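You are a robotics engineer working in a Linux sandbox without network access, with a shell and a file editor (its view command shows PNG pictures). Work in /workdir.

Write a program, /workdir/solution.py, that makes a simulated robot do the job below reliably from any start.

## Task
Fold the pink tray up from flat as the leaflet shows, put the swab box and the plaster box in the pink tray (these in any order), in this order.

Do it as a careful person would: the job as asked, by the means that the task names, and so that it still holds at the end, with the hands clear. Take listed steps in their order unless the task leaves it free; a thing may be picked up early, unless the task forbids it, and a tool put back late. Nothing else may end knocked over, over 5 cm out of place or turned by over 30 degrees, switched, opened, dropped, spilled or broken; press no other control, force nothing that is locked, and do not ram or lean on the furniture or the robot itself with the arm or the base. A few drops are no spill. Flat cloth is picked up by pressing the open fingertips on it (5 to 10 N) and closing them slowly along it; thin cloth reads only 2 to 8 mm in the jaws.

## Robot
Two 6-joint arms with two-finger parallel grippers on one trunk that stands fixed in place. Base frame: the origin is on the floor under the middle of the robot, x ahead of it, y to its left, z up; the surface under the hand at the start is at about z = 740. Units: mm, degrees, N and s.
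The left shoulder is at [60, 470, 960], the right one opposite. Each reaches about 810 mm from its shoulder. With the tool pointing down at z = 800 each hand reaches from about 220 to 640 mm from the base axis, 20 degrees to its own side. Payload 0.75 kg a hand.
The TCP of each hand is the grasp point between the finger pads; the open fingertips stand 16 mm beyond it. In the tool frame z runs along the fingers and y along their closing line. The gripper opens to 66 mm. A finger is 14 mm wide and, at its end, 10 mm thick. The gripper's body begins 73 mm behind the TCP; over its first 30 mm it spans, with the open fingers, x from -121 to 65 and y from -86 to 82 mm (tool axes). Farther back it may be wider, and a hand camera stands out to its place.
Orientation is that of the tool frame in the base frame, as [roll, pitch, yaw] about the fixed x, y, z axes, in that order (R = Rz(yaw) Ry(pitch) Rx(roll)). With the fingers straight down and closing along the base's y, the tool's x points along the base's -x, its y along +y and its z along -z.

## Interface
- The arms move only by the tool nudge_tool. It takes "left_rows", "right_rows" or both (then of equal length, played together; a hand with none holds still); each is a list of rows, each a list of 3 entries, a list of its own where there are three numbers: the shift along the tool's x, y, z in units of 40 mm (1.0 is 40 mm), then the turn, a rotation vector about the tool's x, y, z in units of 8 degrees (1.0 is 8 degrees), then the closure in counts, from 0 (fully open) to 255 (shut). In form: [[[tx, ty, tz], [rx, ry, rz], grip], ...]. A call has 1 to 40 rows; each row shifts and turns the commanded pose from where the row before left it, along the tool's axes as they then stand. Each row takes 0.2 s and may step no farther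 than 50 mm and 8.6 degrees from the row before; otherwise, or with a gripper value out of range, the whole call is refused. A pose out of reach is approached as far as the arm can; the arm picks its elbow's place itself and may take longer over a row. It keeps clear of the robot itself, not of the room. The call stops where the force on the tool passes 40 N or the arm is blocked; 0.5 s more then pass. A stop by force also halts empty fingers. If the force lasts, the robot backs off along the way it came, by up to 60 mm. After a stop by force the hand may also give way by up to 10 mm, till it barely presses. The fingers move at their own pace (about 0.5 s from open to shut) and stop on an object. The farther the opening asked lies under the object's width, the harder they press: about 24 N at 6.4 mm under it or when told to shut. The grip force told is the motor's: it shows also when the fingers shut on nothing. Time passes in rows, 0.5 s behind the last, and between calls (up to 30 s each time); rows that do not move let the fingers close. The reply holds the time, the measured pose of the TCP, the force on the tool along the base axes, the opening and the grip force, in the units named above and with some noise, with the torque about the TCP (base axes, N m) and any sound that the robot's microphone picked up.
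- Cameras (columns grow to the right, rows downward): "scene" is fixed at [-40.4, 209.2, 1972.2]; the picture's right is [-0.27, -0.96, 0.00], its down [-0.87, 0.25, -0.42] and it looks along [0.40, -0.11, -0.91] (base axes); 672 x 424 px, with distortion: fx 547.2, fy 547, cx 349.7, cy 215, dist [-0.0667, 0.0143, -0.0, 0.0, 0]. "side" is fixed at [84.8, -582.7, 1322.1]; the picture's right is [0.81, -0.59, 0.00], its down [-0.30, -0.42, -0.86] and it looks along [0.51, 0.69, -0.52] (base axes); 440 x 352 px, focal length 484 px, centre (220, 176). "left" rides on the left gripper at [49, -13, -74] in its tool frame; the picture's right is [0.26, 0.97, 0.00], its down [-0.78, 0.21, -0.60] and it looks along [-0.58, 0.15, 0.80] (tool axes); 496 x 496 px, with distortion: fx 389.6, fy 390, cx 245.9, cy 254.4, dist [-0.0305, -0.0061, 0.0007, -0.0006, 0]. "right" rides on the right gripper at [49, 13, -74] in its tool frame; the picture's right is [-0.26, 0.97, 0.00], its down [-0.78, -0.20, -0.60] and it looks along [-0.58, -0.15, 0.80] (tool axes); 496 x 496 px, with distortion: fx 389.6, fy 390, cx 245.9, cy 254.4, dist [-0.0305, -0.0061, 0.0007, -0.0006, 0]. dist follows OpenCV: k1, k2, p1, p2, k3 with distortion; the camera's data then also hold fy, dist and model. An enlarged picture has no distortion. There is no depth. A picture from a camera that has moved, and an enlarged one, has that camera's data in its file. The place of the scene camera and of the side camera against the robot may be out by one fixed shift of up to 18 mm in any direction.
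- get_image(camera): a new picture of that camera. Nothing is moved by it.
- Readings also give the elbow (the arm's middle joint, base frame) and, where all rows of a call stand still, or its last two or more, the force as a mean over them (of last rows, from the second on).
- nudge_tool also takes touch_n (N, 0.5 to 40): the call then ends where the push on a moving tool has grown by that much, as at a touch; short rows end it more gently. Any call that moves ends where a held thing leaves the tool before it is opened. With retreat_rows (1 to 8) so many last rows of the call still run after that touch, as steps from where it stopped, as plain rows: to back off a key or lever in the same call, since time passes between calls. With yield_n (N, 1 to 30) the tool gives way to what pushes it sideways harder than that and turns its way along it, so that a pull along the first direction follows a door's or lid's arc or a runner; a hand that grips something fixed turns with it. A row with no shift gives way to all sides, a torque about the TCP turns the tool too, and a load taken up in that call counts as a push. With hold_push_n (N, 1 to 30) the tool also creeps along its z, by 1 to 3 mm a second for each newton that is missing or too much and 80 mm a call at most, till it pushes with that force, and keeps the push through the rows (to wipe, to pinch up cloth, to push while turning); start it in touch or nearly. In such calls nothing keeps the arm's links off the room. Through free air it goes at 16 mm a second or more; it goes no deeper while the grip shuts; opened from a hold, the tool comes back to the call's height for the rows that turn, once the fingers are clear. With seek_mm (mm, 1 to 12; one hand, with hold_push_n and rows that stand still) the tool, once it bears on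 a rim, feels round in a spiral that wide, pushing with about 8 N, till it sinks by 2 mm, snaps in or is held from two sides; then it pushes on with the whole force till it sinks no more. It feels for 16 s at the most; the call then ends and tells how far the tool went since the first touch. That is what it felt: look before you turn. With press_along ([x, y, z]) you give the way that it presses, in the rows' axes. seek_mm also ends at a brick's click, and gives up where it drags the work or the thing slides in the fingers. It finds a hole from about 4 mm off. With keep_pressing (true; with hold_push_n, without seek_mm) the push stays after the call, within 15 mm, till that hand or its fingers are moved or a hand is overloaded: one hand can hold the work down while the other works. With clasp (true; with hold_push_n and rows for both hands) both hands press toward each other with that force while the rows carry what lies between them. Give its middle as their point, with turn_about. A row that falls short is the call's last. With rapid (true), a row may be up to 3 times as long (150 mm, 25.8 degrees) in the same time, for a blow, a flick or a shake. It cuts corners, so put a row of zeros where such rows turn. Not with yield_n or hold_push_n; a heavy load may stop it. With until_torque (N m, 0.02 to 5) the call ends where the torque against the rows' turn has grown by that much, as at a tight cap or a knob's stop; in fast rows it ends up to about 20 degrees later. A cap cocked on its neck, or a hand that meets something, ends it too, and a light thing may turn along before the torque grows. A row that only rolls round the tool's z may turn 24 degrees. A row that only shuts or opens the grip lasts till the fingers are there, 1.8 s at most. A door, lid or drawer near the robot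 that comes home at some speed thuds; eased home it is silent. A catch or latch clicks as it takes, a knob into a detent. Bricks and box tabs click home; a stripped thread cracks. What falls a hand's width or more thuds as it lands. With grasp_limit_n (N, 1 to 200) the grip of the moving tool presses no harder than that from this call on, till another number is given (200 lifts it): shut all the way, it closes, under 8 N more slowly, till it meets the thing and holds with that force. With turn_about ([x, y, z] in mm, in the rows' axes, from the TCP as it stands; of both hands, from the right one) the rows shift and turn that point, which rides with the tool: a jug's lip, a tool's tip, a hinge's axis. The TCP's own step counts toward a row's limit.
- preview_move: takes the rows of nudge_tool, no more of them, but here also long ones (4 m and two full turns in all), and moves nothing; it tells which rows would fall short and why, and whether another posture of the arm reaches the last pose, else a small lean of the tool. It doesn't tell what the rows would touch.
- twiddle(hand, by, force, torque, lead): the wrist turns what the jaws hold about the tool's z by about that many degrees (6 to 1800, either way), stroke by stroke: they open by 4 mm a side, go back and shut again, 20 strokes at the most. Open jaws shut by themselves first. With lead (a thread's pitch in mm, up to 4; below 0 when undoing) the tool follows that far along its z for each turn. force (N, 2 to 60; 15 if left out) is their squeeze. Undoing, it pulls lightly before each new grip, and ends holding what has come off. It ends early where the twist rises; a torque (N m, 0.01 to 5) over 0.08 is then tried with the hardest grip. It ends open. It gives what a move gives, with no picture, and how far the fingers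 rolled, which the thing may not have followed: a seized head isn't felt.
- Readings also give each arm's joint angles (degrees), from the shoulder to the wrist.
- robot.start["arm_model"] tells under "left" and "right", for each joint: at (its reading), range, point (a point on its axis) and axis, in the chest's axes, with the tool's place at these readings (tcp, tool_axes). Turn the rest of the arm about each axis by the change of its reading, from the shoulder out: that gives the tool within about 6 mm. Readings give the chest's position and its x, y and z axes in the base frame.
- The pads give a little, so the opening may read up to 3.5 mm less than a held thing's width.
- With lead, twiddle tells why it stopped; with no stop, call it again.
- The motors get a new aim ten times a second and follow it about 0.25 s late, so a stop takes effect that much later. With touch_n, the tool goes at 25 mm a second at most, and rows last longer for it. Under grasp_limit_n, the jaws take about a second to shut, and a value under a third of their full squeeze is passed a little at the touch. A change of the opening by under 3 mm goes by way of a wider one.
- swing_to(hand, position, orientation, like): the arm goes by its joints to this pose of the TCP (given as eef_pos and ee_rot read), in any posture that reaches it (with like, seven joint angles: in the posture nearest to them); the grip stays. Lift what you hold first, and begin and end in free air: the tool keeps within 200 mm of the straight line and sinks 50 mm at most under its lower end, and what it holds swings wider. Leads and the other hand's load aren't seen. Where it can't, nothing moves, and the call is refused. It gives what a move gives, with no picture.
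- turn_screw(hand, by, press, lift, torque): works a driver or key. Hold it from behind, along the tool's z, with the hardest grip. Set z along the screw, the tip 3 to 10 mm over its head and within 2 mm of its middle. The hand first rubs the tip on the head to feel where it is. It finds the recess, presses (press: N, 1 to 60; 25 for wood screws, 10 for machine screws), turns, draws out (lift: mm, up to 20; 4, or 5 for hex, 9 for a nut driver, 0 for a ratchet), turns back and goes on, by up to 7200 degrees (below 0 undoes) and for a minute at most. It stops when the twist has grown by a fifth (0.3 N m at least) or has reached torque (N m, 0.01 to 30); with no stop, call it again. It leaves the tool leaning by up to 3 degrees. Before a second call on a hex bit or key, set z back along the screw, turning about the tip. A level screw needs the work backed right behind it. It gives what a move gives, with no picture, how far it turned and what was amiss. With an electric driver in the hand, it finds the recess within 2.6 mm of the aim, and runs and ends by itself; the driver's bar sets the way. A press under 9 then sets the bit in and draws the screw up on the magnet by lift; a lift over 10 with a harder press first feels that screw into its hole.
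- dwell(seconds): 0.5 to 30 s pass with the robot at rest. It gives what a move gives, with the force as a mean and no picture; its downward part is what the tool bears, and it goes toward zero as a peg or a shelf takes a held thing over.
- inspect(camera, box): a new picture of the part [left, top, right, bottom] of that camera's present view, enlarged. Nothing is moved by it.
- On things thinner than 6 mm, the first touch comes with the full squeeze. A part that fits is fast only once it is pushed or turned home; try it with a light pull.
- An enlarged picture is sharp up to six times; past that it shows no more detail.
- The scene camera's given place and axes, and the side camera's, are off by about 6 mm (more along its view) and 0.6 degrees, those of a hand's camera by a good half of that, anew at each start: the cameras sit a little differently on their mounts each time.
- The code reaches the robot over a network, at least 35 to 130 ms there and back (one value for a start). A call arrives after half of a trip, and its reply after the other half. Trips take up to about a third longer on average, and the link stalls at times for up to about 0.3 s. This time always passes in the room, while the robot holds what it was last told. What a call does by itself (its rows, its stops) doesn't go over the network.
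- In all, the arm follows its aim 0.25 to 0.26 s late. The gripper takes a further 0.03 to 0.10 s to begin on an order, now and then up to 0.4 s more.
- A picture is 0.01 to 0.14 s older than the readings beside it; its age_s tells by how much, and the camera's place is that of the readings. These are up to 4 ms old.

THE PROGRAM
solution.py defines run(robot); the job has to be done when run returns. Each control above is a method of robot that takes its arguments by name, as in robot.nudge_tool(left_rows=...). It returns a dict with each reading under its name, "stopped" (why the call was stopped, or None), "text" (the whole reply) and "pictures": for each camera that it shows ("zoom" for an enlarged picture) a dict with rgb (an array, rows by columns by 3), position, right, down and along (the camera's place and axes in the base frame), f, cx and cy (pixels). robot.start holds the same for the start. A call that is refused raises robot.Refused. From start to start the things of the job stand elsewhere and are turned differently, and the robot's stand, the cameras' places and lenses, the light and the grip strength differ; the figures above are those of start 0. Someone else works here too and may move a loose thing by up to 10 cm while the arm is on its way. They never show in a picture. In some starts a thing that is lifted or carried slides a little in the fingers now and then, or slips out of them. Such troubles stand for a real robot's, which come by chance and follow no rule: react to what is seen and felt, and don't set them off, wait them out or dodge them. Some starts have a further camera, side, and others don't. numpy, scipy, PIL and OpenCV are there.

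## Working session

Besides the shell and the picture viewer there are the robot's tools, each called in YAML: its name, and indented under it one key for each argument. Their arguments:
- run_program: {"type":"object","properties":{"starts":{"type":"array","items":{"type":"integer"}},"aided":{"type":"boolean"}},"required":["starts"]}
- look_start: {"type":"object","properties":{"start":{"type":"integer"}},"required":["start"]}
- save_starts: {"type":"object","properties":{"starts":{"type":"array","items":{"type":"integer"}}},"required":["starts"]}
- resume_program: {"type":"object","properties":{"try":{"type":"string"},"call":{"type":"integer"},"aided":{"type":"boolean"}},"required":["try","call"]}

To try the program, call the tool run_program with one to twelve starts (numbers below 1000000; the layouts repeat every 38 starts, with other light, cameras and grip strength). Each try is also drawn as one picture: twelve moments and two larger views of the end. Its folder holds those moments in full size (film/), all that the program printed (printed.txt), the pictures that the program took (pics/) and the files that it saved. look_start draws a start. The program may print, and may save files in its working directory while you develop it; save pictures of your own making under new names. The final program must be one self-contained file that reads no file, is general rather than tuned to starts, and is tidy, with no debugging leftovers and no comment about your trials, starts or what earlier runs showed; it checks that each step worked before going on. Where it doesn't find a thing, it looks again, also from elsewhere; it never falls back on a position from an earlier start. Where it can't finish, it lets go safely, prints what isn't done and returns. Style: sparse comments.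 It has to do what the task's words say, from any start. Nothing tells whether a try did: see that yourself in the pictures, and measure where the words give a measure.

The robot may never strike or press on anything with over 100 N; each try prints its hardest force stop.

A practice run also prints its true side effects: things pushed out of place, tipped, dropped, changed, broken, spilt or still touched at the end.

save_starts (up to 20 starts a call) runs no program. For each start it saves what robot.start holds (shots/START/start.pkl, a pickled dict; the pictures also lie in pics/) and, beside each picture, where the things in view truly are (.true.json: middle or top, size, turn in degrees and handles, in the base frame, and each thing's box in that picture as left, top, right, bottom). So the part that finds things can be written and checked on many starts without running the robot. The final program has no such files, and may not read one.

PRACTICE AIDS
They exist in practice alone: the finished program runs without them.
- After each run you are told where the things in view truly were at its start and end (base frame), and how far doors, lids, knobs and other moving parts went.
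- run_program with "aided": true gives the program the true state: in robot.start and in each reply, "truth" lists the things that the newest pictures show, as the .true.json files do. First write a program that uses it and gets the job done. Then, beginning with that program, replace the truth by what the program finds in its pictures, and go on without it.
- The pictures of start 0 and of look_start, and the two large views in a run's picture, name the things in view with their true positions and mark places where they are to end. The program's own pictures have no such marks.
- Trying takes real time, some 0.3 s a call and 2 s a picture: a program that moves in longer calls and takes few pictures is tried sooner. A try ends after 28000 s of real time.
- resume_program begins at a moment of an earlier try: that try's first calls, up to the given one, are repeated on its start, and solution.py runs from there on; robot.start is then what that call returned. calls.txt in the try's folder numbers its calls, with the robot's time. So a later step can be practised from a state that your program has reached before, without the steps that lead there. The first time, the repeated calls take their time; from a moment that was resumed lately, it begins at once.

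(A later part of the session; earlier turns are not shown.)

run_program:
  starts: [115,157,196,239,203,128,16,17,18,19,20,21]
  aided: true

```text
start 115: the program ran to its end; ended at 1491 s after 527 calls; force stops 1, the hardest at 40 N; side effects: none; picture: runs/063_start115/film.png
truly, at the start (base frame, mm): pink tray middle [359.0, 70.0, 741.0], turned -70.0 degrees; swab box middle [532.0, 4.0, 758.0], turned -9.0 degrees; pink tray inside top [363.0, 71.0, 742.0], turned -70.0 degrees; plaster box middle [559.0, -166.0, 758.0], turned 4.0 degrees; pink tray right front ear middle [321.0, -67.0, 741.0], turned to 0.0 degrees (shut 90.0, open 0.0); pink tray right inner wall middle [416.0, -86.0, 741.0], turned to 0.0 degrees (shut 90.0, open 0.0); pink tray right wall top middle [407.0, -62.0, 741.0], turned to 0.0 degrees (shut 90.0, open 0.0); pink tray right outer wall middle [399.0, -38.0, 741.0], turned to 0.0 degrees (shut 90.0, open 0.0); pink tray left outer wall middle [320.0, 177.0, 741.0], turned to 0.0 degrees (shut 90.0, open 0.0); pink tray left wall top middle [312.0, 202.0, 741.0], turned to 0.0 degrees (shut 90.0, open 0.0); pink tray left front ear middle [242.0, 149.0, 741.0], turned to 0.0 degrees (shut 90.0, open 0.0); pink tray left back ear middle [398.0, 206.0, 741.0], turned to 0.0 degrees (shut 90.0, open 0.0); pink tray left inner wall middle [303.0, 225.0, 741.0], turned to 0.0 degrees (shut 90.0, open 0.0); pink tray front wall middle [280.0, 41.0, 741.0], turned to 0.0 degrees (shut 90.0, open 0.0); pink tray back wall middle [439.0, 99.0, 741.0], turned to -0.0 degrees (shut 90.0, open 0.0); sale burst middle [480.0, 325.0, 812.0], turned -90.0 degrees
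truly, at the end (base frame, mm): pink tray middle [419.0, -51.0, 741.0], turned -94.0 degrees; swab box middle [561.0, 35.0, 758.0], turned -8.0 degrees; pink tray inside top [423.0, -52.0, 742.0], turned -94.0 degrees; plaster box middle [559.0, -166.0, 758.0], turned 4.0 degrees; figure seven tile middle [287.0, 419.0, 776.0], turned -90.0 degrees; figure two tile middle [287.0, 352.0, 776.0], turned -90.0 degrees; figure zero tile middle [287.0, 487.0, 776.0], turned -90.0 degrees; yellow lane ticket middle [287.0, -502.0, 766.0], turned -90.0 degrees; black travel pack middle [427.0, -420.0, 776.0], turned 94.0 degrees; sale burst middle [480.0, 325.0, 812.0], turned -90.0 degrees; yellow travel pack middle [422.0, -535.0, 776.0], turned -85.0 degrees; black lane ticket middle [287.0, -577.0, 766.0], turned -90.0 degrees; figure rail middle [392.0, 520.0, 759.0], turned -88.0 degrees; white travel pack middle [532.0, -420.0, 776.0], turned -87.0 degrees; blue travel pack middle [527.0, -535.0, 776.0], turned -94.0 degrees; sign foot middle [507.0, 520.0, 754.0], turned -90.0 degrees
truly, parts that move: pink tray right front ear turns from 90 (shut) to 0 (open) degrees: 0 at the start, -73.6 to 169.7 on the way, 89.5 at the end; pink tray right inner wall turns from 90 (shut) to 0 (open) degrees: 0 at the start, -0.9 to 108.3 on the way, 91.2 at the end; pink tray right wall top turns from 90 (shut) to 0 (open) degrees: 0 at the start, 0 to 103.2 on the way, 87.9 at the end; pink tray right outer wall turns from 90 (shut) to 0 (open) degrees: 0 at the start, 0 to 90.5 on the way, 89.4 at the end; pink tray left outer wall turns from 90 (shut) to 0 (open) degrees: 0 at the start, -0.1 to 90.6 on the way, 51.3 at the end; pink tray left wall top turns from 90 (shut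) to 0 (open) degrees: 0 at the start, -2.3 to 100.6 on the way, 14.5 at the end; pink tray left front ear turns from 90 (shut) to 0 (open) degrees: 0 at the start, -73.6 to 169.1 on the way, 88.8 at the end; pink tray left back ear turns from 90 (shut) to 0 (open) degrees: 0 at the start, -72.9 to 163.6 on the way, 86.6 at the end

start 157: the program ran to its end; ended at 1581 s after 550 calls; force stops 2, the hardest at 40 N; side effects: none; picture: runs/063_start157/film.png
truly, at the start (base frame, mm): pink tray middle [388.0, -109.0, 741.0], turned -85.0 degrees; swab box middle [585.0, 66.0, 758.0], turned -7.0 degrees; pink tray inside top [392.0, -109.0, 742.0], turned -85.0 degrees; plaster box middle [600.0, -97.0, 758.0], turned 159.0 degrees; pink tray right outer wall middle [398.0, -223.0, 741.0], turned to 0.0 degrees (shut 90.0, open 0.0); pink tray right front ear middle [316.0, -231.0, 741.0], turned to 0.0 degrees (shut 90.0, open 0.0); pink tray right wall top middle [401.0, -249.0, 741.0], turned to 0.0 degrees (shut 90.0, open 0.0); pink tray right inner wall middle [403.0, -274.0, 741.0], turned to 0.0 degrees (shut 90.0, open 0.0); pink tray front wall middle [304.0, -117.0, 741.0], turned to 0.0 degrees (shut 90.0, open 0.0); pink tray right back ear middle [481.0, -216.0, 741.0], turned to 0.0 degrees (shut 90.0, open 0.0); pink tray back wall middle [472.0, -101.0, 741.0], turned to -0.0 degrees (shut 90.0, open 0.0); pink tray left outer wall middle [378.0, 5.0, 741.0], turned to 0.0 degrees (shut 90.0, open 0.0); pink tray left front ear middle [295.0, -2.0, 741.0], turned to 0.0 degrees (shut 90.0, open 0.0); figure rail middle [442.0, 470.0, 759.0], turned -88.0 degrees; pink tray left wall top middle [375.0, 31.0,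 741.0], turned to 0.0 degrees (shut 90.0, open 0.0); pink tray left back ear middle [460.0, 13.0, 741.0], turned to 0.0 degrees (shut 90.0, open 0.0)
truly, at the end (base frame, mm): pink tray middle [397.0, -5.0, 741.0], turned -95.0 degrees; swab box middle [585.0, 66.0, 758.0], turned -7.0 degrees; pink tray inside top [401.0, -6.0, 742.0], turned -95.0 degrees; plaster box middle [600.0, -97.0, 758.0], turned 159.0 degrees; figure two tile middle [336.0, 303.0, 776.0], turned -90.0 degrees; yellow lane ticket middle [337.0, -552.0, 766.0], turned -90.0 degrees; black travel pack middle [477.0, -470.0, 776.0], turned 94.0 degrees; figure rail middle [442.0, 470.0, 759.0], turned -88.0 degrees; sale burst middle [529.0, 275.0, 812.0], turned -90.0 degrees; yellow travel pack middle [472.0, -585.0, 776.0], turned -85.0 degrees; white travel pack middle [582.0, -470.0, 776.0], turned -87.0 degrees; sign foot middle [557.0, 470.0, 754.0], turned -90.0 degrees; pink tray left wall top middle [407.0, 114.0, 780.0], turned to 28.0 degrees (shut 90.0, open 0.0); pink tray right wall top middle [390.0, -94.0, 788.0], turned to 89.9 degrees (shut 90.0, open 0.0); pink tray right front ear middle [354.0, -91.0, 764.0], turned to 89.5 degrees (shut 90.0, open 0.0); pink tray right outer wall middle [389.0, -96.0, 765.0], turned to 89.4 degrees (shut 90.0, open 0.0)
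truly, parts that move: pink tray right outer wall turns from 90 (shut) to 0 (open) degrees: 0 at the start, 0 to 90.5 on the way, 89.4 at the end; pink tray right front ear turns from 90 (shut) to 0 (open) degrees: 0 at the start, -74.8 to 166.3 on the way, 89.5 at the end; pink tray right wall top turns from 90 (shut) to 0 (open) degrees: 0 at the start, -0.1 to 102.9 on the way, 89.9 at the end; pink tray right inner wall turns from 90 (shut) to 0 (open) degrees: 0 at the start, -1.6 to 107.2 on the way, 89.3 at the end; pink tray front wall turns from 90 (shut) to 0 (open) degrees: 0 at the start, 0 to 163.2 on the way, 86.9 at the end; pink tray right back ear turns from 90 (shut) to 0 (open) degrees: 0 at the start, -72.5 to 169.6 on the way, 89.5 at the end; pink tray back wall turns from 90 (shut) to 0 (open) degrees: -0 at the start, -0 to 162.1 on the way, 87 at the end; pink tray left outer wall turns from 90 (shut) to 0 (open) degrees: 0 at the start, -0.1 to 90.6 on the way, 51.9 at the end

start 196: the program ran to its end; ended at 1168 s after 437 calls; force stops 1, the hardest at 40 N; side effects: none; picture: runs/063_start196/film.png
truly, at the start (base frame, mm): pink tray middle [328.0, 20.0, 741.0], turned 63.0 degrees; swab box middle [537.0, 87.0, 758.0], turned -66.0 degrees; pink tray inside top [325.0, 22.0, 742.0], turned 63.0 degrees; plaster box middle [531.0, -84.0, 758.0], turned 91.0 degrees; pink tray right back ear middle [307.0, 161.0, 741.0], turned to 0.0 degrees (shut 90.0, open 0.0); pink tray right outer wall middle [380.0, 122.0, 741.0], turned to 0.0 degrees (shut 90.0, open 0.0); pink tray right wall top middle [392.0, 145.0, 741.0], turned to 0.0 degrees (shut 90.0, open 0.0); pink tray right inner wall middle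 [404.0, 168.0, 741.0], turned to 0.0 degrees (shut 90.0, open 0.0); pink tray back wall middle [253.0, 59.0, 741.0], turned to -0.0 degrees (shut 90.0, open 0.0); sale burst middle [480.0, 325.0, 812.0], turned -90.0 degrees; pink tray left front ear middle [350.0, -120.0, 741.0], turned to 0.0 degrees (shut 90.0, open 0.0); pink tray left outer wall middle [276.0, -82.0, 741.0], turned to 0.0 degrees (shut 90.0, open 0.0); pink tray left wall top middle [264.0, -105.0, 741.0], turned to 0.0 degrees (shut 90.0, open 0.0); pink tray right front ear middle [454.0, 85.0, 741.0], turned to 0.0 degrees (shut 90.0, open 0.0); pink tray left inner wall middle [253.0, -127.0, 741.0], turned to 0.0 degrees (shut 90.0, open 0.0); figure two tile middle [287.0, 352.0, 776.0], turned -90.0 degrees
truly, at the end (base frame, mm): pink tray middle [347.0, -26.0, 741.0], turned 88.0 degrees; swab box middle [335.0, 5.0, 788.0], turned 178.0 degrees; pink tray inside top [343.0, -26.0, 742.0], turned 88.0 degrees; plaster box middle [362.0, -69.0, 760.0], turned 88.0 degrees; figure seven tile middle [287.0, 419.0, 776.0], turned -90.0 degrees; figure two tile middle [287.0, 352.0, 776.0], turned -90.0 degrees; figure zero tile middle [287.0, 487.0, 776.0], turned -90.0 degrees; yellow lane ticket middle [287.0, -502.0, 766.0], turned -90.0 degrees; black travel pack middle [427.0, -420.0, 776.0], turned 94.0 degrees; sale burst middle [480.0, 325.0, 812.0], turned -90.0 degrees; black lane ticket middle [287.0, -577.0, 766.0], turned -90.0 degrees; yellow travel pack middle [422.0, -535.0, 776.0], turned -85.0 degrees; figure rail middle [392.0, 520.0, 759.0], turned -88.0 degrees; white travel pack middle [532.0, -420.0, 776.0], turned -87.0 degrees; blue travel pack middle [527.0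, -535.0, 776.0], turned -94.0 degrees; sign foot middle [507.0, 520.0, 754.0], turned -90.0 degrees
truly, parts that move: pink tray right back ear turns from 90 (shut) to 0 (open) degrees: 0 at the start, -74.4 to 168.1 on the way, 89.5 at the end; pink tray right outer wall turns from 90 (shut) to 0 (open) degrees: 0 at the start, -0.1 to 90.5 on the way, 89.4 at the end; pink tray right wall top turns from 90 (shut) to 0 (open) degrees: 0 at the start, -0.1 to 103.4 on the way, 88.1 at the end; pink tray right inner wall turns from 90 (shut) to 0 (open) degrees: 0 at the start, -0.5 to 107 on the way, 92.2 at the end; pink tray back wall turns from 90 (shut) to 0 (open) degrees: -0 at the start, -0 to 163.1 on the way, 86.5 at the end; pink tray left front ear turns from 90 (shut) to 0 (open) degrees: 0 at the start, -72.9 to 167 on the way, 89.5 at the end; pink tray left outer wall turns from 90 (shut) to 0 (open) degrees: 0 at the start, 0 to 90.5 on the way, 89.4 at the end; pink tray left wall top turns from 90 (shut) to 0 (open) degrees: 0 at the start, 0 to 102.5 on the way, 88.1 at the end

start 239: the program ran to its end; ended at 1141 s after 384 calls; force stops 0; side effects: none; picture: runs/063_start239/film.png
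truly, at the start (base frame, mm): pink tray middle [367.0, 128.0, 741.0], turned -88.0 degrees; swab box middle [558.0, 120.0, 758.0], turned -52.0 degrees; pink tray inside top [371.0, 128.0, 742.0], turned -88.0 degrees; plaster box middle [545.0, -33.0, 758.0], turned 4.0 degrees; sale burst middle [480.0, 525.0, 812.0], turned -90.0 degrees; pink tray left back ear middle [446.0, 246.0, 741.0], turned to 0.0 degrees (shut 90.0, open 0.0); pink tray left inner wall middle [362.0, 294.0, 741.0], turned to 0.0 degrees (shut 90.0, open 0.0); pink tray left wall top middle [363.0, 268.0, 741.0], turned to 0.0 degrees (shut 90.0, open 0.0); pink tray left outer wall middle [363.0, 243.0, 741.0], turned to 0.0 degrees (shut 90.0, open 0.0); pink tray right front ear middle [288.0, 11.0, 741.0], turned to 0.0 degrees (shut 90.0, open 0.0); pink tray left front ear middle [280.0, 241.0, 741.0], turned to 0.0 degrees (shut 90.0, open 0.0); pink tray right inner wall middle [372.0, -37.0, 741.0], turned to 0.0 degrees (shut 90.0, open 0.0); pink tray back wall middle [451.0, 131.0, 741.0], turned to -0.0 degrees (shut 90.0, open 0.0); pink tray right wall top middle [371.0, -12.0, 741.0], turned to 0.0 degrees (shut 90.0, open 0.0); figure two tile middle [287.0, 552.0, 776.0], turned -90.0 degrees; pink tray right outer wall middle [370.0, 14.0, 741.0], turned to 0.0 degrees (shut 90.0, open 0.0)
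truly, at the end (base frame, mm): pink tray middle [406.0, 116.0, 741.0], turned -91.0 degrees; swab box middle [406.0, 155.0, 760.0], turned -91.0 degrees; pink tray inside top [410.0, 116.0, 742.0], turned -91.0 degrees; plaster box middle [406.0, 78.0, 760.0], turned -92.0 degrees; black lane ticket middle [287.0, -378.0, 766.0], turned -90.0 degrees; yellow lane ticket middle [287.0, -302.0, 766.0], turned -90.0 degrees; figure two tile middle [287.0, 552.0, 776.0], turned -90.0 degrees; yellow travel pack middle [422.0, -335.0, 776.0], turned -85.0 degrees; figure seven tile middle [287.0, 619.0, 776.0], turned -90.0 degrees; sale burst middle [480.0, 525.0, 812.0], turned -90.0 degrees; pink tray left front ear middle [373.0, 206.0, 764.0], turned to 89.5 degrees (shut 90.0, open 0.0); pink tray left wall top middle [408.0, 205.0, 788.0], turned to 89.3 degrees (shut 90.0, open 0.0); black travel pack middle [427.0, -220.0, 776.0], turned 94.0 degrees; pink tray left outer wall middle [409.0, 207.0, 765.0], turned to 89.4 degrees (shut 90.0, open 0.0); pink tray left inner wall middle [408.0, 202.0, 765.0], turned to 90.0 degrees (shut 90.0, open 0.0); blue travel pack middle [527.0, -335.0, 776.0], turned -94.0 degrees
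truly, parts that move: pink tray left back ear turns from 90 (shut) to 0 (open) degrees: 0 at the start, -73.6 to 168.3 on the way, 89.5 at the end; pink tray left inner wall turns from 90 (shut) to 0 (open) degrees: 0 at the start, 0 to 107.7 on the way, 90 at the end; pink tray left wall top turns from 90 (shut) to 0 (open) degrees: 0 at the start, 0 to 104.1 on the way, 89.3 at the end; pink tray left outer wall turns from 90 (shut) to 0 (open) degrees: 0 at the start, 0 to 90.6 on the way, 89.4 at the end; pink tray right front ear turns from 90 (shut) to 0 (open) degrees: 0 at the start, -74.2 to 170 on the way, 89.5 at the end; pink tray left front ear turns from 90 (shut) to 0 (open) degrees: 0 at the start, -74.2 to 169 on the way, 89.5 at the end; pink tray right inner wall turns from 90 (shut) to 0 (open) degrees: 0 at the start, 0 to 107 on the way, 90.2 at the end; pink tray back wall turns from 90 (shut) to 0 (open) degrees: -0 at the start, -0 to 162.6 on the way, 88.2 at the end

start 203: the program ran to its end; ended at 1100 s after 393 calls; force stops 2, the hardest at 40 N; side effects: none; picture: runs/063_start203/film.png
truly, at the start (base frame, mm): pink tray middle [369.0, 39.0, 741.0], turned -67.0 degrees; swab box middle [544.0, 183.0, 758.0], turned -109.0 degrees; pink tray inside top [373.0, 41.0, 742.0], turned -67.0 degrees; plaster box middle [522.0, -125.0, 759.0], turned -160.0 degrees; pink tray left back ear middle [401.0, 177.0, 741.0], turned to 0.0 degrees (shut 90.0, open 0.0); pink tray left inner wall middle [305.0, 192.0, 741.0], turned to 0.0 degrees (shut 90.0, open 0.0); pink tray left wall top middle [315.0, 168.0, 741.0], turned to 0.0 degrees (shut 90.0, open 0.0); sale burst middle [479.0, 425.0, 812.0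], turned -90.0 degrees; pink tray left outer wall middle [325.0, 144.0, 741.0], turned to 0.0 degrees (shut 90.0, open 0.0); pink tray back wall middle [447.0, 72.0, 741.0], turned to 0.0 degrees (shut 90.0, open 0.0); pink tray left front ear middle [248.0, 113.0, 741.0], turned to -0.0 degrees (shut 90.0, open 0.0); pink tray right front ear middle [338.0, -99.0, 741.0], turned to -0.0 degrees (shut 90.0, open 0.0); figure two tile middle [286.0, 453.0, 776.0], turned -90.0 degrees; pink tray right wall top middle [424.0, -90.0, 741.0], turned to -0.0 degrees (shut 90.0, open 0.0); pink tray right inner wall middle [434.0, -114.0, 741.0], turned to -0.0 degrees (shut 90.0, open 0.0); pink tray right outer wall middle [414.0, -66.0, 741.0], turned to -0.0 degrees (shut 90.0, open 0.0)
truly, at the end (base frame, mm): pink tray middle [412.0, 54.0, 741.0], turned -92.0 degrees; swab box middle [401.0, 80.0, 769.0], turned 41.0 degrees; pink tray inside top [416.0, 53.0, 742.0], turned -92.0 degrees; plaster box middle [415.0, 12.0, 760.0], turned 88.0 degrees; yellow lane ticket middle [287.0, -402.0, 766.0], turned -90.0 degrees; figure two tile middle [286.0, 453.0, 776.0], turned -90.0 degrees; black lane ticket middle [287.0, -477.0, 766.0], turned -90.0 degrees; figure seven tile middle [286.0, 520.0, 776.0], turned -90.0 degrees; yellow travel pack middle [422.0, -435.0, 776.0], turned -85.0 degrees; sale burst middle [479.0, 425.0, 812.0], turned -90.0 degrees; black travel pack middle [427.0, -320.0, 776.0], turned 94.0 degrees; blue travel pack middle [527.0, -435.0, 776.0], turned -94.0 degrees; white travel pack middle [532.0, -320.0, 776.0], turned -87.0 degrees; figure rail middle [392.0, 620.0, 759.0], turned -88.0 degrees; pink tray left front ear middle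 [380.0, 144.0, 765.0], turned to 89.5 degrees (shut 90.0, open 0.0); pink tray left wall top middle [416.0, 142.0, 788.0], turned to 88.4 degrees (shut 90.0, open 0.0)
truly, parts that move: pink tray left back ear turns from 90 (shut) to 0 (open) degrees: 0 at the start, -72.7 to 172 on the way, 89.5 at the end; pink tray left inner wall turns from 90 (shut) to 0 (open) degrees: 0 at the start, 0 to 107.9 on the way, 91.1 at the end; pink tray left wall top turns from 90 (shut) to 0 (open) degrees: 0 at the start, 0 to 102.8 on the way, 88.4 at the end; pink tray left outer wall turns from 90 (shut) to 0 (open) degrees: 0 at the start, 0 to 90.6 on the way, 89.4 at the end; pink tray back wall turns from 90 (shut) to 0 (open) degrees: 0 at the start, 0 to 162.2 on the way, 87.7 at the end; pink tray left front ear turns from 90 (shut) to 0 (open) degrees: -0 at the start, -73.9 to 166.1 on the way, 89.5 at the end; pink tray right front ear turns from 90 (shut) to 0 (open) degrees: -0 at the start, -73.9 to 166.1 on the way, 89.5 at the end; pink tray right wall top turns from 90 (shut) to 0 (open) degrees: -0 at the start, -0.1 to 103.8 on the way, 89.8 at the end

start 128: the program ran to its end; ended at 1068 s after 387 calls; force stops 0; side effects: none; picture: runs/063_start128/film.png
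truly, at the start (base frame, mm): pink tray middle [383.0, 65.0, 741.0], turned -102.0 degrees; swab box middle [555.0, -41.0, 758.0], turned -81.0 degrees; pink tray inside top [387.0, 64.0, 742.0], turned -102.0 degrees; plaster box middle [546.0, -174.0, 758.0], turned 124.0 degrees; pink tray front wall middle [301.0, 83.0, 741.0], turned to 0.0 degrees (shut 90.0, open 0.0); pink tray left front ear middle [327.0, 195.0, 741.0], turned to 0.0 degrees (shut 90.0, open 0.0); pink tray left outer wall middle [408.0, 177.0, 741.0], turned to 0.0 degrees (shut 90.0, open 0.0); pink tray left wall top middle [413.0, 202.0, 741.0], turned to 0.0 degrees (shut 90.0, open 0.0); pink tray left inner wall middle [419.0, 227.0, 741.0], turned to 0.0 degrees (shut 90.0, open 0.0); pink tray back wall middle [466.0, 47.0, 741.0], turned to -0.0 degrees (shut 90.0, open 0.0); pink tray left back ear middle [489.0, 160.0, 741.0], turned to 0.0 degrees (shut 90.0, open 0.0); pink tray right front ear middle [277.0, -29.0, 741.0], turned to 0.0 degrees (shut 90.0, open 0.0); pink tray right outer wall middle [359.0, -47.0, 741.0], turned to 0.0 degrees (shut 90.0, open 0.0); sale burst middle [480.0, 325.0, 812.0], turned -90.0 degrees; pink tray right wall top middle [353.0, -72.0, 741.0], turned to 0.0 degrees (shut 90.0, open 0.0); pink tray right inner wall middle [348.0, -97.0, 741.0], turned to 0.0 degrees (shut 90.0, open 0.0)
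truly, at the end (base frame, mm): pink tray middle [412.0, -17.0, 741.0], turned -91.0 degrees; swab box middle [409.0, 13.0, 760.0], turned -92.0 degrees; pink tray inside top [416.0, -17.0, 742.0], turned -91.0 degrees; plaster box middle [414.0, -62.0, 760.0], turned 90.0 degrees; figure seven tile middle [287.0, 419.0, 776.0], turned -90.0 degrees; figure two tile middle [287.0, 352.0, 776.0], turned -90.0 degrees; figure zero tile middle [287.0, 487.0, 776.0], turned -90.0 degrees; yellow lane ticket middle [287.0, -502.0, 766.0], turned -90.0 degrees; black travel pack middle [427.0, -420.0, 776.0], turned 94.0 degrees; sale burst middle [480.0, 325.0, 812.0], turned -90.0 degrees; black lane ticket middle [287.0, -577.0, 766.0], turned -90.0 degrees; figure rail middle [392.0, 520.0, 759.0], turned -88.0 degrees; yellow travel pack middle [422.0, -535.0, 776.0], turned -85.0 degrees; white travel pack middle [532.0, -420.0, 776.0], turned -87.0 degrees; sign foot middle [507.0, 520.0, 754.0], turned -90.0 degrees; blue travel pack middle [527.0, -535.0, 776.0], turned -94.0 degrees
truly, parts that move: pink tray front wall turns from 90 (shut) to 0 (open) degrees: 0 at the start, 0 to 163 on the way, 87.4 at the end; pink tray left front ear turns from 90 (shut) to 0 (open) degrees: 0 at the start, -74.1 to 169.3 on the way, 89.5 at the end; pink tray left outer wall turns from 90 (shut) to 0 (open) degrees: 0 at the start, 0 to 90.3 on the way, 89.4 at the end; pink tray left wall top turns from 90 (shut) to 0 (open) degrees: 0 at the start, 0 to 101.9 on the way, 86.7 at the end; pink tray left inner wall turns from 90 (shut) to 0 (open) degrees: 0 at the start, -1.3 to 107.5 on the way, 92.4 at the end; pink tray back wall turns from 90 (shut) to 0 (open)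 degrees: -0 at the start, -0 to 161.3 on the way, 87.6 at the end; pink tray left back ear turns from 90 (shut) to 0 (open) degrees: 0 at the start, -67.4 to 169 on the way, 89.5 at the end; pink tray right front ear turns from 90 (shut) to 0 (open) degrees: 0 at the start, -74.1 to 166.9 on the way, 89.5 at the end

start 16: the program ran to its end; ended at 859 s after 291 calls; force stops 0; side effects: none; picture: runs/063_start16/film.png
truly, at the start (base frame, mm): pink tray middle [396.0, -9.0, 741.0], turned -80.0 degrees; swab box middle [585.0, 146.0, 758.0], turned 137.0 degrees; pink tray inside top [400.0, -8.0, 742.0], turned -80.0 degrees; plaster box middle [600.0, -189.0, 758.0], turned -21.0 degrees; pink tray right inner wall middle [425.0, -172.0, 741.0], turned to 0.0 degrees (shut 90.0, open 0.0); pink tray right front ear middle [334.0, -137.0, 741.0], turned to 0.0 degrees (shut 90.0, open 0.0); pink tray right wall top middle [421.0, -147.0, 741.0], turned to 0.0 degrees (shut 90.0, open 0.0); pink tray right outer wall middle [416.0, -122.0, 741.0], turned to 0.0 degrees (shut 90.0, open 0.0); pink tray right back ear middle [498.0, -108.0, 741.0], turned to 0.0 degrees (shut 90.0, open 0.0); pink tray front wall middle [313.0, -24.0, 741.0], turned to 0.0 degrees (shut 90.0, open 0.0); pink tray back wall middle [480.0, 6.0, 741.0], turned to -0.0 degrees (shut 90.0, open 0.0); black travel pack middle [477.0, -470.0, 776.0], turned 94.0 degrees; pink tray left front ear middle [295.0, 90.0, 741.0], turned to 0.0 degrees (shut 90.0, open 0.0); pink tray left outer wall middle [376.0, 104.0, 741.0], turned to 0.0 degrees (shut 90.0, open 0.0); figure rail middle [442.0, 470.0, 759.0], turned -88.0 degrees; white travel pack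 middle [582.0, -470.0, 776.0], turned -87.0 degrees
truly, at the end (base frame, mm): pink tray middle [412.0, -44.0, 741.0], turned -88.0 degrees; swab box middle [412.0, -7.0, 760.0], turned -90.0 degrees; pink tray inside top [416.0, -44.0, 742.0], turned -88.0 degrees; plaster box middle [415.0, -83.0, 760.0], turned -87.0 degrees; figure two tile middle [337.0, 302.0, 776.0], turned -90.0 degrees; yellow lane ticket middle [337.0, -552.0, 766.0], turned -90.0 degrees; figure rail middle [442.0, 470.0, 759.0], turned -88.0 degrees; black travel pack middle [477.0, -470.0, 776.0], turned 94.0 degrees; black lane ticket middle [337.0, -628.0, 766.0], turned -90.0 degrees; sale burst middle [529.0, 275.0, 812.0], turned -90.0 degrees; yellow travel pack middle [472.0, -585.0, 776.0], turned -85.0 degrees; pink tray right front ear middle [380.0, -134.0, 764.0], turned to 89.5 degrees (shut 90.0, open 0.0); sign foot middle [557.0, 470.0, 754.0], turned -90.0 degrees; pink tray right wall top middle [415.0, -133.0, 788.0], turned to 89.7 degrees (shut 90.0, open 0.0); white travel pack middle [582.0, -470.0, 776.0], turned -87.0 degrees; pink tray right outer wall middle [415.0, -135.0, 765.0], turned to 89.4 degrees (shut 90.0, open 0.0)
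truly, parts that move: pink tray right inner wall turns from 90 (shut) to 0 (open) degrees: 0 at the start, -1.4 to 107.3 on the way, 89.8 at the end; pink tray right front ear turns from 90 (shut) to 0 (open) degrees: 0 at the start, -74.8 to 169.9 on the way, 89.5 at the end; pink tray right wall top turns from 90 (shut) to 0 (open) degrees: 0 at the start, 0 to 104.5 on the way, 89.7 at the end; pink tray right outer wall turns from 90 (shut) to 0 (open) degrees: 0 at the start, 0 to 90.6 on the way, 89.4 at the end; pink tray right back ear turns from 90 (shut) to 0 (open) degrees: 0 at the start, -72.1 to 169.4 on the way, 89.5 at the end; pink tray front wall turns from 90 (shut) to 0 (open) degrees: 0 at the start, 0 to 163.2 on the way, 87.8 at the end; pink tray back wall turns from 90 (shut) to 0 (open) degrees: -0 at the start, -0 to 162.1 on the way, 87.5 at the end; pink tray left front ear turns from 90 (shut) to 0 (open) degrees: 0 at the start, -74.8 to 159.4 on the way, 89.5 at the end

start 17: the program ran to its end; ended at 1027 s after 354 calls; force stops 0; side effects: none; picture: runs/063_start17/film.png
truly, at the start (base frame, mm): pink tray middle [338.0, 67.0, 741.0], turned -93.0 degrees; swab box middle [541.0, 120.0, 758.0], turned -21.0 degrees; pink tray inside top [342.0, 67.0, 742.0], turned -93.0 degrees; plaster box middle [519.0, -92.0, 758.0], turned -67.0 degrees; pink tray right inner wall middle [329.0, -99.0, 741.0], turned to 0.0 degrees (shut 90.0, open 0.0); pink tray left outer wall middle [344.0, 181.0, 741.0], turned to 0.0 degrees (shut 90.0, open 0.0); pink tray right wall top middle [330.0, -73.0, 741.0], turned to 0.0 degrees (shut 90.0, open 0.0); pink tray left front ear middle [261.0, 186.0, 741.0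], turned to 0.0 degrees (shut 90.0, open 0.0); pink tray left wall top middle [345.0, 207.0, 741.0], turned to 0.0 degrees (shut 90.0, open 0.0); pink tray left inner wall middle [347.0, 232.0, 741.0], turned to 0.0 degrees (shut 90.0, open 0.0); pink tray right outer wall middle [331.0, -48.0, 741.0], turned to 0.0 degrees (shut 90.0, open 0.0); black travel pack middle [427.0, -270.0, 776.0], turned 94.0 degrees; pink tray front wall middle [253.0, 71.0, 741.0], turned to 0.0 degrees (shut 90.0, open 0.0); pink tray right back ear middle [414.0, -53.0, 741.0], turned to 0.0 degrees (shut 90.0, open 0.0); pink tray left back ear middle [427.0, 177.0, 741.0], turned to 0.0 degrees (shut 90.0, open 0.0); pink tray right front ear middle [248.0, -44.0, 741.0], turned to 0.0 degrees (shut 90.0, open 0.0)
truly, at the end (base frame, mm): pink tray middle [395.0, 83.0, 741.0], turned -92.0 degrees; swab box middle [396.0, 120.0, 760.0], turned 88.0 degrees; pink tray inside top [399.0, 83.0, 742.0], turned -92.0 degrees; plaster box middle [398.0, 44.0, 760.0], turned -91.0 degrees; black lane ticket middle [287.0, -428.0, 766.0], turned -90.0 degrees; yellow lane ticket middle [287.0, -353.0, 766.0], turned -90.0 degrees; figure two tile middle [287.0, 502.0, 776.0], turned -90.0 degrees; yellow travel pack middle [422.0, -385.0, 776.0], turned -85.0 degrees; sale burst middle [480.0, 475.0, 812.0], turned -90.0 degrees; figure seven tile middle [287.0, 569.0, 776.0], turned -90.0 degrees; black travel pack middle [427.0, -270.0, 776.0], turned 94.0 degrees; pink tray left front ear middle [363.0, 173.0, 764.0], turned to 89.5 degrees (shut 90.0, open 0.0); pink tray left wall top middle [398.0, 172.0, 788.0], turned to 87.6 degrees (shut 90.0, open 0.0); pink tray left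 outer wall middle [399.0, 174.0, 765.0], turned to 89.4 degrees (shut 90.0, open 0.0); blue travel pack middle [527.0, -385.0, 776.0], turned -94.0 degrees; figure zero tile middle [287.0, 637.0, 776.0], turned -90.0 degrees
truly, parts that move: pink tray right inner wall turns from 90 (shut) to 0 (open) degrees: 0 at the start, -1.5 to 108.2 on the way, 92.1 at the end; pink tray left outer wall turns from 90 (shut) to 0 (open) degrees: 0 at the start, -0.1 to 90.6 on the way, 89.4 at the end; pink tray right wall top turns from 90 (shut) to 0 (open) degrees: 0 at the start, 0 to 103.5 on the way, 88.3 at the end; pink tray left front ear turns from 90 (shut) to 0 (open) degrees: 0 at the start, -74.7 to 171.9 on the way, 89.5 at the end; pink tray left wall top turns from 90 (shut) to 0 (open) degrees: 0 at the start, 0 to 104.2 on the way, 87.6 at the end; pink tray left inner wall turns from 90 (shut) to 0 (open) degrees: 0 at the start, 0 to 107.3 on the way, 91.8 at the end; pink tray right outer wall turns from 90 (shut) to 0 (open) degrees: 0 at the start, -0.1 to 90.5 on the way, 89.4 at the end; pink tray front wall turns from 90 (shut) to 0 (open) degrees: 0 at the start, 0 to 163.1 on the way, 87.7 at the end

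start 18: the program ran to its end; ended at 1008 s after 356 calls; force stops 1, the hardest at 40 N; side effects: none; picture: runs/063_start18/film.png
truly, at the start (base frame, mm): pink tray middle [386.0, 134.0, 741.0], turned -71.0 degrees; swab box middle [544.0, 174.0, 758.0], turned -35.0 degrees; pink tray inside top [390.0, 135.0, 742.0], turned -71.0 degrees; plaster box middle [548.0, -107.0, 758.0], turned 131.0 degrees; sale burst middle [479.0, 425.0, 812.0], turned -90.0 degrees; pink tray right front ear middle [346.0, -2.0, 741.0], turned to 0.0 degrees (shut 90.0, open 0.0); pink tray left back ear middle [427.0, 270.0, 741.0], turned to 0.0 degrees (shut 90.0, open 0.0); pink tray left wall top middle [341.0, 266.0, 741.0], turned to 0.0 degrees (shut 90.0, open 0.0); pink tray left inner wall middle [332.0, 290.0, 741.0], turned to 0.0 degrees (shut 90.0, open 0.0); pink tray left outer wall middle [349.0, 242.0, 741.0], turned to 0.0 degrees (shut 90.0, open 0.0); figure two tile middle [286.0, 453.0, 776.0], turned -90.0 degrees; pink tray right wall top middle [432.0, 1.0, 741.0], turned to 0.0 degrees (shut 90.0, open 0.0); pink tray front wall middle [307.0, 106.0, 741.0], turned to 0.0 degrees (shut 90.0, open 0.0); pink tray right outer wall middle [424.0, 26.0, 741.0], turned to 0.0 degrees (shut 90.0, open 0.0); pink tray right inner wall middle [441.0, -23.0, 741.0], turned to 0.0 degrees (shut 90.0, open 0.0); pink tray left front ear middle [270.0, 215.0, 741.0], turned to 0.0 degrees (shut 90.0, open 0.0)
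truly, at the end (base frame, mm): pink tray middle [407.0, 58.0, 741.0], turned -92.0 degrees; swab box middle [408.0, 96.0, 760.0], turned 89.0 degrees; pink tray inside top [411.0, 58.0, 742.0], turned -92.0 degrees; plaster box middle [408.0, 23.0, 760.0], turned 89.0 degrees; yellow lane ticket middle [287.0, -402.0, 766.0], turned -90.0 degrees; figure two tile middle [286.0, 453.0, 776.0], turned -90.0 degrees; black lane ticket middle [287.0, -477.0, 766.0], turned -90.0 degrees; yellow travel pack middle [422.0, -435.0, 776.0], turned -85.0 degrees; sale burst middle [479.0, 425.0, 812.0], turned -90.0 degrees; black travel pack middle [427.0, -320.0, 776.0], turned 94.0 degrees; blue travel pack middle [527.0, -435.0, 776.0], turned -94.0 degrees; pink tray left front ear middle [374.0, 148.0, 764.0], turned to 89.5 degrees (shut 90.0, open 0.0); figure rail middle [392.0, 620.0, 759.0], turned -88.0 degrees; pink tray left wall top middle [409.0, 147.0, 788.0], turned to 87.9 degrees (shut 90.0, open 0.0); white travel pack middle [532.0, -320.0, 776.0], turned -87.0 degrees; pink tray left outer wall middle [409.0, 149.0, 765.0], turned to 89.4 degrees (shut 90.0, open 0.0)
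truly, parts that move: pink tray right front ear turns from 90 (shut) to 0 (open) degrees: 0 at the start, -75 to 163.4 on the way, 89.5 at the end; pink tray left back ear turns from 90 (shut) to 0 (open) degrees: 0 at the start, -72.5 to 170.1 on the way, 89.5 at the end; pink tray left wall top turns from 90 (shut) to 0 (open) degrees: 0 at the start, 0 to 103.4 on the way, 87.9 at the end; pink tray left inner wall turns from 90 (shut) to 0 (open) degrees: 0 at the start, -1.6 to 108.1 on the way, 91.6 at the end; pink tray left outer wall turns from 90 (shut) to 0 (open) degrees: 0 at the start, 0 to 90.5 on the way, 89.4 at the end; pink tray right wall top turns from 90 (shut) to 0 (open) degrees: 0 at the start, 0 to 103.7 on the way, 88.3 at the end; pink tray front wall turns from 90 (shut) to 0 (open) degrees: 0 at the start, 0 to 163.2 on the way, 87.6 at the end; pink tray right outer wall turns from 90 (shut) to 0 (open) degrees: 0 at the start, 0 to 90.5 on the way, 89.4 at the end

start 19: the program ran to its end; ended at 959 s after 338 calls; force stops 0; side effects: none; picture: runs/063_start19/film.png
truly, at the start (base frame, mm): pink tray middle [335.0, 64.0, 741.0], turned -92.0 degrees; swab box middle [539.0, 120.0, 758.0], turned -162.0 degrees; pink tray inside top [339.0, 64.0, 742.0], turned -92.0 degrees; plaster box middle [538.0, -89.0, 758.0], turned -69.0 degrees; pink tray left inner wall middle [340.0, 229.0, 741.0], turned to 0.0 degrees (shut 90.0, open 0.0); pink tray left wall top middle [339.0, 204.0, 741.0], turned to 0.0 degrees (shut 90.0, open 0.0); pink tray right inner wall middle [330.0, -102.0, 741.0], turned to 0.0 degrees (shut 90.0, open 0.0); pink tray left outer wall middle [338.0, 178.0, 741.0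], turned to 0.0 degrees (shut 90.0, open 0.0); pink tray right wall top middle [331.0, -76.0, 741.0], turned to 0.0 degrees (shut 90.0, open 0.0); pink tray left back ear middle [421.0, 176.0, 741.0], turned to 0.0 degrees (shut 90.0, open 0.0); pink tray right outer wall middle [332.0, -51.0, 741.0], turned to 0.0 degrees (shut 90.0, open 0.0); pink tray left front ear middle [255.0, 181.0, 741.0], turned to 0.0 degrees (shut 90.0, open 0.0); pink tray right front ear middle [249.0, -49.0, 741.0], turned to 0.0 degrees (shut 90.0, open 0.0); pink tray right back ear middle [415.0, -54.0, 741.0], turned to 0.0 degrees (shut 90.0, open 0.0); sale burst middle [480.0, 425.0, 812.0], turned -90.0 degrees; pink tray back wall middle [419.0, 61.0, 741.0], turned to -0.0 degrees (shut 90.0, open 0.0)
truly, at the end (base frame, mm): pink tray middle [411.0, 55.0, 741.0], turned -92.0 degrees; swab box middle [414.0, 91.0, 760.0], turned 86.0 degrees; pink tray inside top [415.0, 55.0, 742.0], turned -92.0 degrees; plaster box middle [411.0, 18.0, 760.0], turned -93.0 degrees; figure two tile middle [287.0, 452.0, 776.0], turned -90.0 degrees; yellow lane ticket middle [287.0, -402.0, 766.0], turned -90.0 degrees; black lane ticket middle [287.0, -478.0, 766.0], turned -90.0 degrees; figure seven tile middle [287.0, 519.0, 776.0], turned -90.0 degrees; yellow travel pack middle [422.0, -435.0, 776.0], turned -85.0 degrees; black travel pack middle [427.0, -320.0, 776.0], turned 94.0 degrees; sale burst middle [480.0, 425.0, 812.0], turned -90.0 degrees; blue travel pack middle [527.0, -435.0, 776.0], turned -94.0 degrees; white travel pack middle [532.0, -320.0, 776.0], turned -87.0 degrees; figure rail middle [392.0, 620.0, 759.0], turned -88.0 degrees; pink tray left front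 ear middle [379.0, 145.0, 764.0], turned to 89.5 degrees (shut 90.0, open 0.0); pink tray left wall top middle [414.0, 144.0, 788.0], turned to 88.3 degrees (shut 90.0, open 0.0)
truly, parts that move: pink tray left inner wall turns from 90 (shut) to 0 (open) degrees: 0 at the start, 0 to 108.5 on the way, 91.2 at the end; pink tray left wall top turns from 90 (shut) to 0 (open) degrees: 0 at the start, 0 to 104.4 on the way, 88.3 at the end; pink tray right inner wall turns from 90 (shut) to 0 (open) degrees: 0 at the start, -0.8 to 107.1 on the way, 90.9 at the end; pink tray left outer wall turns from 90 (shut) to 0 (open) degrees: 0 at the start, 0 to 90.6 on the way, 89.4 at the end; pink tray right wall top turns from 90 (shut) to 0 (open) degrees: 0 at the start, 0 to 103.9 on the way, 89.5 at the end; pink tray left back ear turns from 90 (shut) to 0 (open) degrees: 0 at the start, -73.1 to 169.9 on the way, 89.5 at the end; pink tray right outer wall turns from 90 (shut) to 0 (open) degrees: 0 at the start, 0 to 90.5 on the way, 89.4 at the end; pink tray left front ear turns from 90 (shut) to 0 (open) degrees: 0 at the start, -74.5 to 170.8 on the way, 89.5 at the end

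start 20: the program ran to its end; ended at 1491 s after 527 calls; force stops 5, the hardest at 40 N; side effects: none; picture: runs/063_start20/film.png
truly, at the start (base frame, mm): pink tray middle [408.0, 102.0, 741.0], turned -80.0 degrees; swab box middle [543.0, 122.0, 759.0], turned 175.0 degrees; pink tray inside top [412.0, 102.0, 742.0], turned -80.0 degrees; plaster box middle [526.0, -83.0, 759.0], turned 62.0 degrees; pink tray left outer wall middle [388.0, 214.0, 741.0], turned to 0.0 degrees (shut 90.0, open 0.0); pink tray left wall top middle [384.0, 240.0, 741.0], turned to -0.0 degrees (shut 90.0, open 0.0); pink tray left front ear middle [306.0, 201.0, 741.0], turned to -0.0 degrees (shut 90.0, open 0.0); pink tray left inner wall middle [379.0, 265.0, 741.0], turned to -0.0 degrees (shut 90.0, open 0.0); pink tray left back ear middle [470.0, 229.0, 741.0], turned to 0.0 degrees (shut 90.0, open 0.0); pink tray front wall middle [324.0, 87.0, 741.0], turned to -0.0 degrees (shut 90.0, open 0.0); pink tray back wall middle [491.0, 116.0, 741.0], turned to -0.0 degrees (shut 90.0, open 0.0); black lane ticket middle [287.0, -478.0, 766.0], turned -90.0 degrees; sale burst middle [480.0, 425.0, 812.0], turned -90.0 degrees; yellow travel pack middle [422.0, -435.0, 776.0], turned -85.0 degrees; pink tray right outer wall middle [427.0, -11.0, 741.0], turned to -0.0 degrees (shut 90.0, open 0.0); pink tray right front ear middle [346.0, -26.0, 741.0], turned to -0.0 degrees (shut 90.0, open 0.0)
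truly, at the end (base frame, mm): pink tray middle [386.0, 31.0, 741.0], turned -93.0 degrees; swab box middle [385.0, 66.0, 760.0], turned -94.0 degrees; pink tray inside top [390.0, 31.0, 742.0], turned -93.0 degrees; plaster box middle [386.0, -5.0, 760.0], turned 88.0 degrees; figure two tile middle [287.0, 452.0, 776.0], turned -90.0 degrees; yellow lane ticket middle [287.0, -402.0, 766.0], turned -90.0 degrees; black lane ticket middle [287.0, -478.0, 766.0], turned -90.0 degrees; figure seven tile middle [287.0, 519.0, 776.0], turned -90.0 degrees; yellow travel pack middle [422.0, -435.0, 776.0], turned -85.0 degrees; sale burst middle [480.0, 425.0, 812.0], turned -90.0 degrees; black travel pack middle [427.0, -320.0, 776.0], turned 94.0 degrees; figure zero tile middle [287.0, 587.0, 776.0], turned -90.0 degrees; blue travel pack middle [527.0, -435.0, 776.0], turned -94.0 degrees; figure rail middle [392.0, 620.0, 759.0], turned -88.0 degrees; white travel pack middle [532.0, -320.0, 776.0], turned -87.0 degrees; pink tray left front ear middle [356.0, 121.0, 764.0], turned to 89.5 degrees (shut 90.0, open 0.0)
truly, parts that move: pink tray left outer wall turns from 90 (shut) to 0 (open) degrees: 0 at the start, 0 to 90.6 on the way, 89.4 at the end; pink tray left wall top turns from 90 (shut) to 0 (open) degrees: -0 at the start, -0.2 to 102.8 on the way, 90.4 at the end; pink tray left front ear turns from 90 (shut) to 0 (open) degrees: -0 at the start, -74.4 to 172 on the way, 89.5 at the end; pink tray left inner wall turns from 90 (shut) to 0 (open) degrees: -0 at the start, -0.2 to 107.4 on the way, 89.1 at the end; pink tray left back ear turns from 90 (shut) to 0 (open) degrees: 0 at the start, -73.2 to 168 on the way, 89.5 at the end; pink tray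 front wall turns from 90 (shut) to 0 (open) degrees: -0 at the start, -0 to 162.9 on the way, 87.5 at the end; pink tray back wall turns from 90 (shut) to 0 (open) degrees: -0 at the start, -0 to 162.5 on the way, 88.3 at the end; pink tray right outer wall turns from 90 (shut) to 0 (open) degrees: -0 at the start, -0 to 90.5 on the way, 89.4 at the end

start 21: the program ran to its end; ended at 702 s after 269 calls; force stops 0; side effects: none; picture: runs/063_start21/film.png
truly, at the start (base frame, mm): pink tray middle [314.0, 29.0, 741.0], turned 85.0 degrees; swab box middle [542.0, -38.0, 758.0], turned 85.0 degrees; pink tray inside top [310.0, 30.0, 742.0], turned 85.0 degrees; plaster box middle [554.0, -221.0, 758.0], turned 5.0 degrees; pink tray left front ear middle [386.0, -93.0, 741.0], turned to 0.0 degrees (shut 90.0, open 0.0); pink tray left inner wall middle [298.0, -136.0, 741.0], turned to 0.0 degrees (shut 90.0, open 0.0); pink tray left wall top middle [301.0, -110.0, 741.0], turned to 0.0 degrees (shut 90.0, open 0.0); black travel pack middle [427.0, -420.0, 776.0], turned 94.0 degrees; pink tray left outer wall middle [303.0, -85.0, 741.0], turned to 0.0 degrees (shut 90.0, open 0.0); pink tray right outer wall middle [325.0, 143.0, 741.0], turned to 0.0 degrees (shut 90.0, open 0.0); pink tray right wall top middle [327.0, 169.0, 741.0], turned to 0.0 degrees (shut 90.0, open 0.0); pink tray right inner wall middle [330.0, 194.0, 741.0], turned to 0.0 degrees (shut 90.0, open 0.0); white travel pack middle [532.0, -420.0, 776.0], turned -87.0 degrees; pink tray right back ear middle [242.0, 152.0, 741.0], turned to 0.0 degrees (shut 90.0, open 0.0); pink tray right front ear middle [408.0, 136.0, 741.0], turned to 0.0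 degrees (shut 90.0, open 0.0); sale burst middle [480.0, 325.0, 812.0], turned -90.0 degrees
truly, at the end (base frame, mm): pink tray middle [404.0, -17.0, 741.0], turned 93.0 degrees; swab box middle [559.0, -70.0, 758.0], turned 94.0 degrees; pink tray inside top [400.0, -18.0, 742.0], turned 93.0 degrees; plaster box middle [554.0, -221.0, 758.0], turned 5.0 degrees; figure seven tile middle [287.0, 419.0, 776.0], turned -90.0 degrees; figure two tile middle [287.0, 352.0, 776.0], turned -90.0 degrees; yellow lane ticket middle [287.0, -502.0, 766.0], turned -90.0 degrees; black travel pack middle [427.0, -420.0, 776.0], turned 94.0 degrees; sale burst middle [480.0, 325.0, 812.0], turned -90.0 degrees; figure rail middle [392.0, 520.0, 759.0], turned -88.0 degrees; yellow travel pack middle [422.0, -535.0, 776.0], turned -85.0 degrees; white travel pack middle [532.0, -420.0, 776.0], turned -87.0 degrees; pink tray left inner wall middle [412.0, -183.0, 741.0], turned to 0.0 degrees (shut 90.0, open 0.0); sign foot middle [507.0, 520.0, 754.0], turned -90.0 degrees; blue travel pack middle [527.0, -535.0, 776.0], turned -94.0 degrees; pink tray left back ear middle [331.0, -131.0, 762.0], turned to -35.6 degrees (shut 90.0, open 0.0)
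truly, parts that move: pink tray left front ear turns from 90 (shut) to 0 (open) degrees: 0 at the start, 0 to 0.2 on the way, 0.2 at the end; pink tray left inner wall turns from 90 (shut) to 0 (open) degrees: 0 at the start, 0 to 0.1 on the way, 0 at the end; pink tray left wall top turns from 90 (shut) to 0 (open) degrees: 0 at the start, 0 to 1 on the way, 0.4 at the end; pink tray left outer wall turns from 90 (shut) to 0 (open) degrees: 0 at the start, 0 to 0.3 on the way, 0 at the end; pink tray right outer wall turns from 90 (shut) to 0 (open) degrees: 0 at the start, 0 to 0.4 on the way, 0.3 at the end; pink tray right wall top turns from 90 (shut) to 0 (open) degrees: 0 at the start, 0 to 0.1 on the way, 0 at the end; pink tray right inner wall turns from 90 (shut) to 0 (open) degrees: 0 at the start, 0 to 0 on the way, -0 at the end; pink tray right back ear turns from 90 (shut) to 0 (open) degrees: 0 at the start, -73.5 to 0 on the way, -35.6 at the end
```

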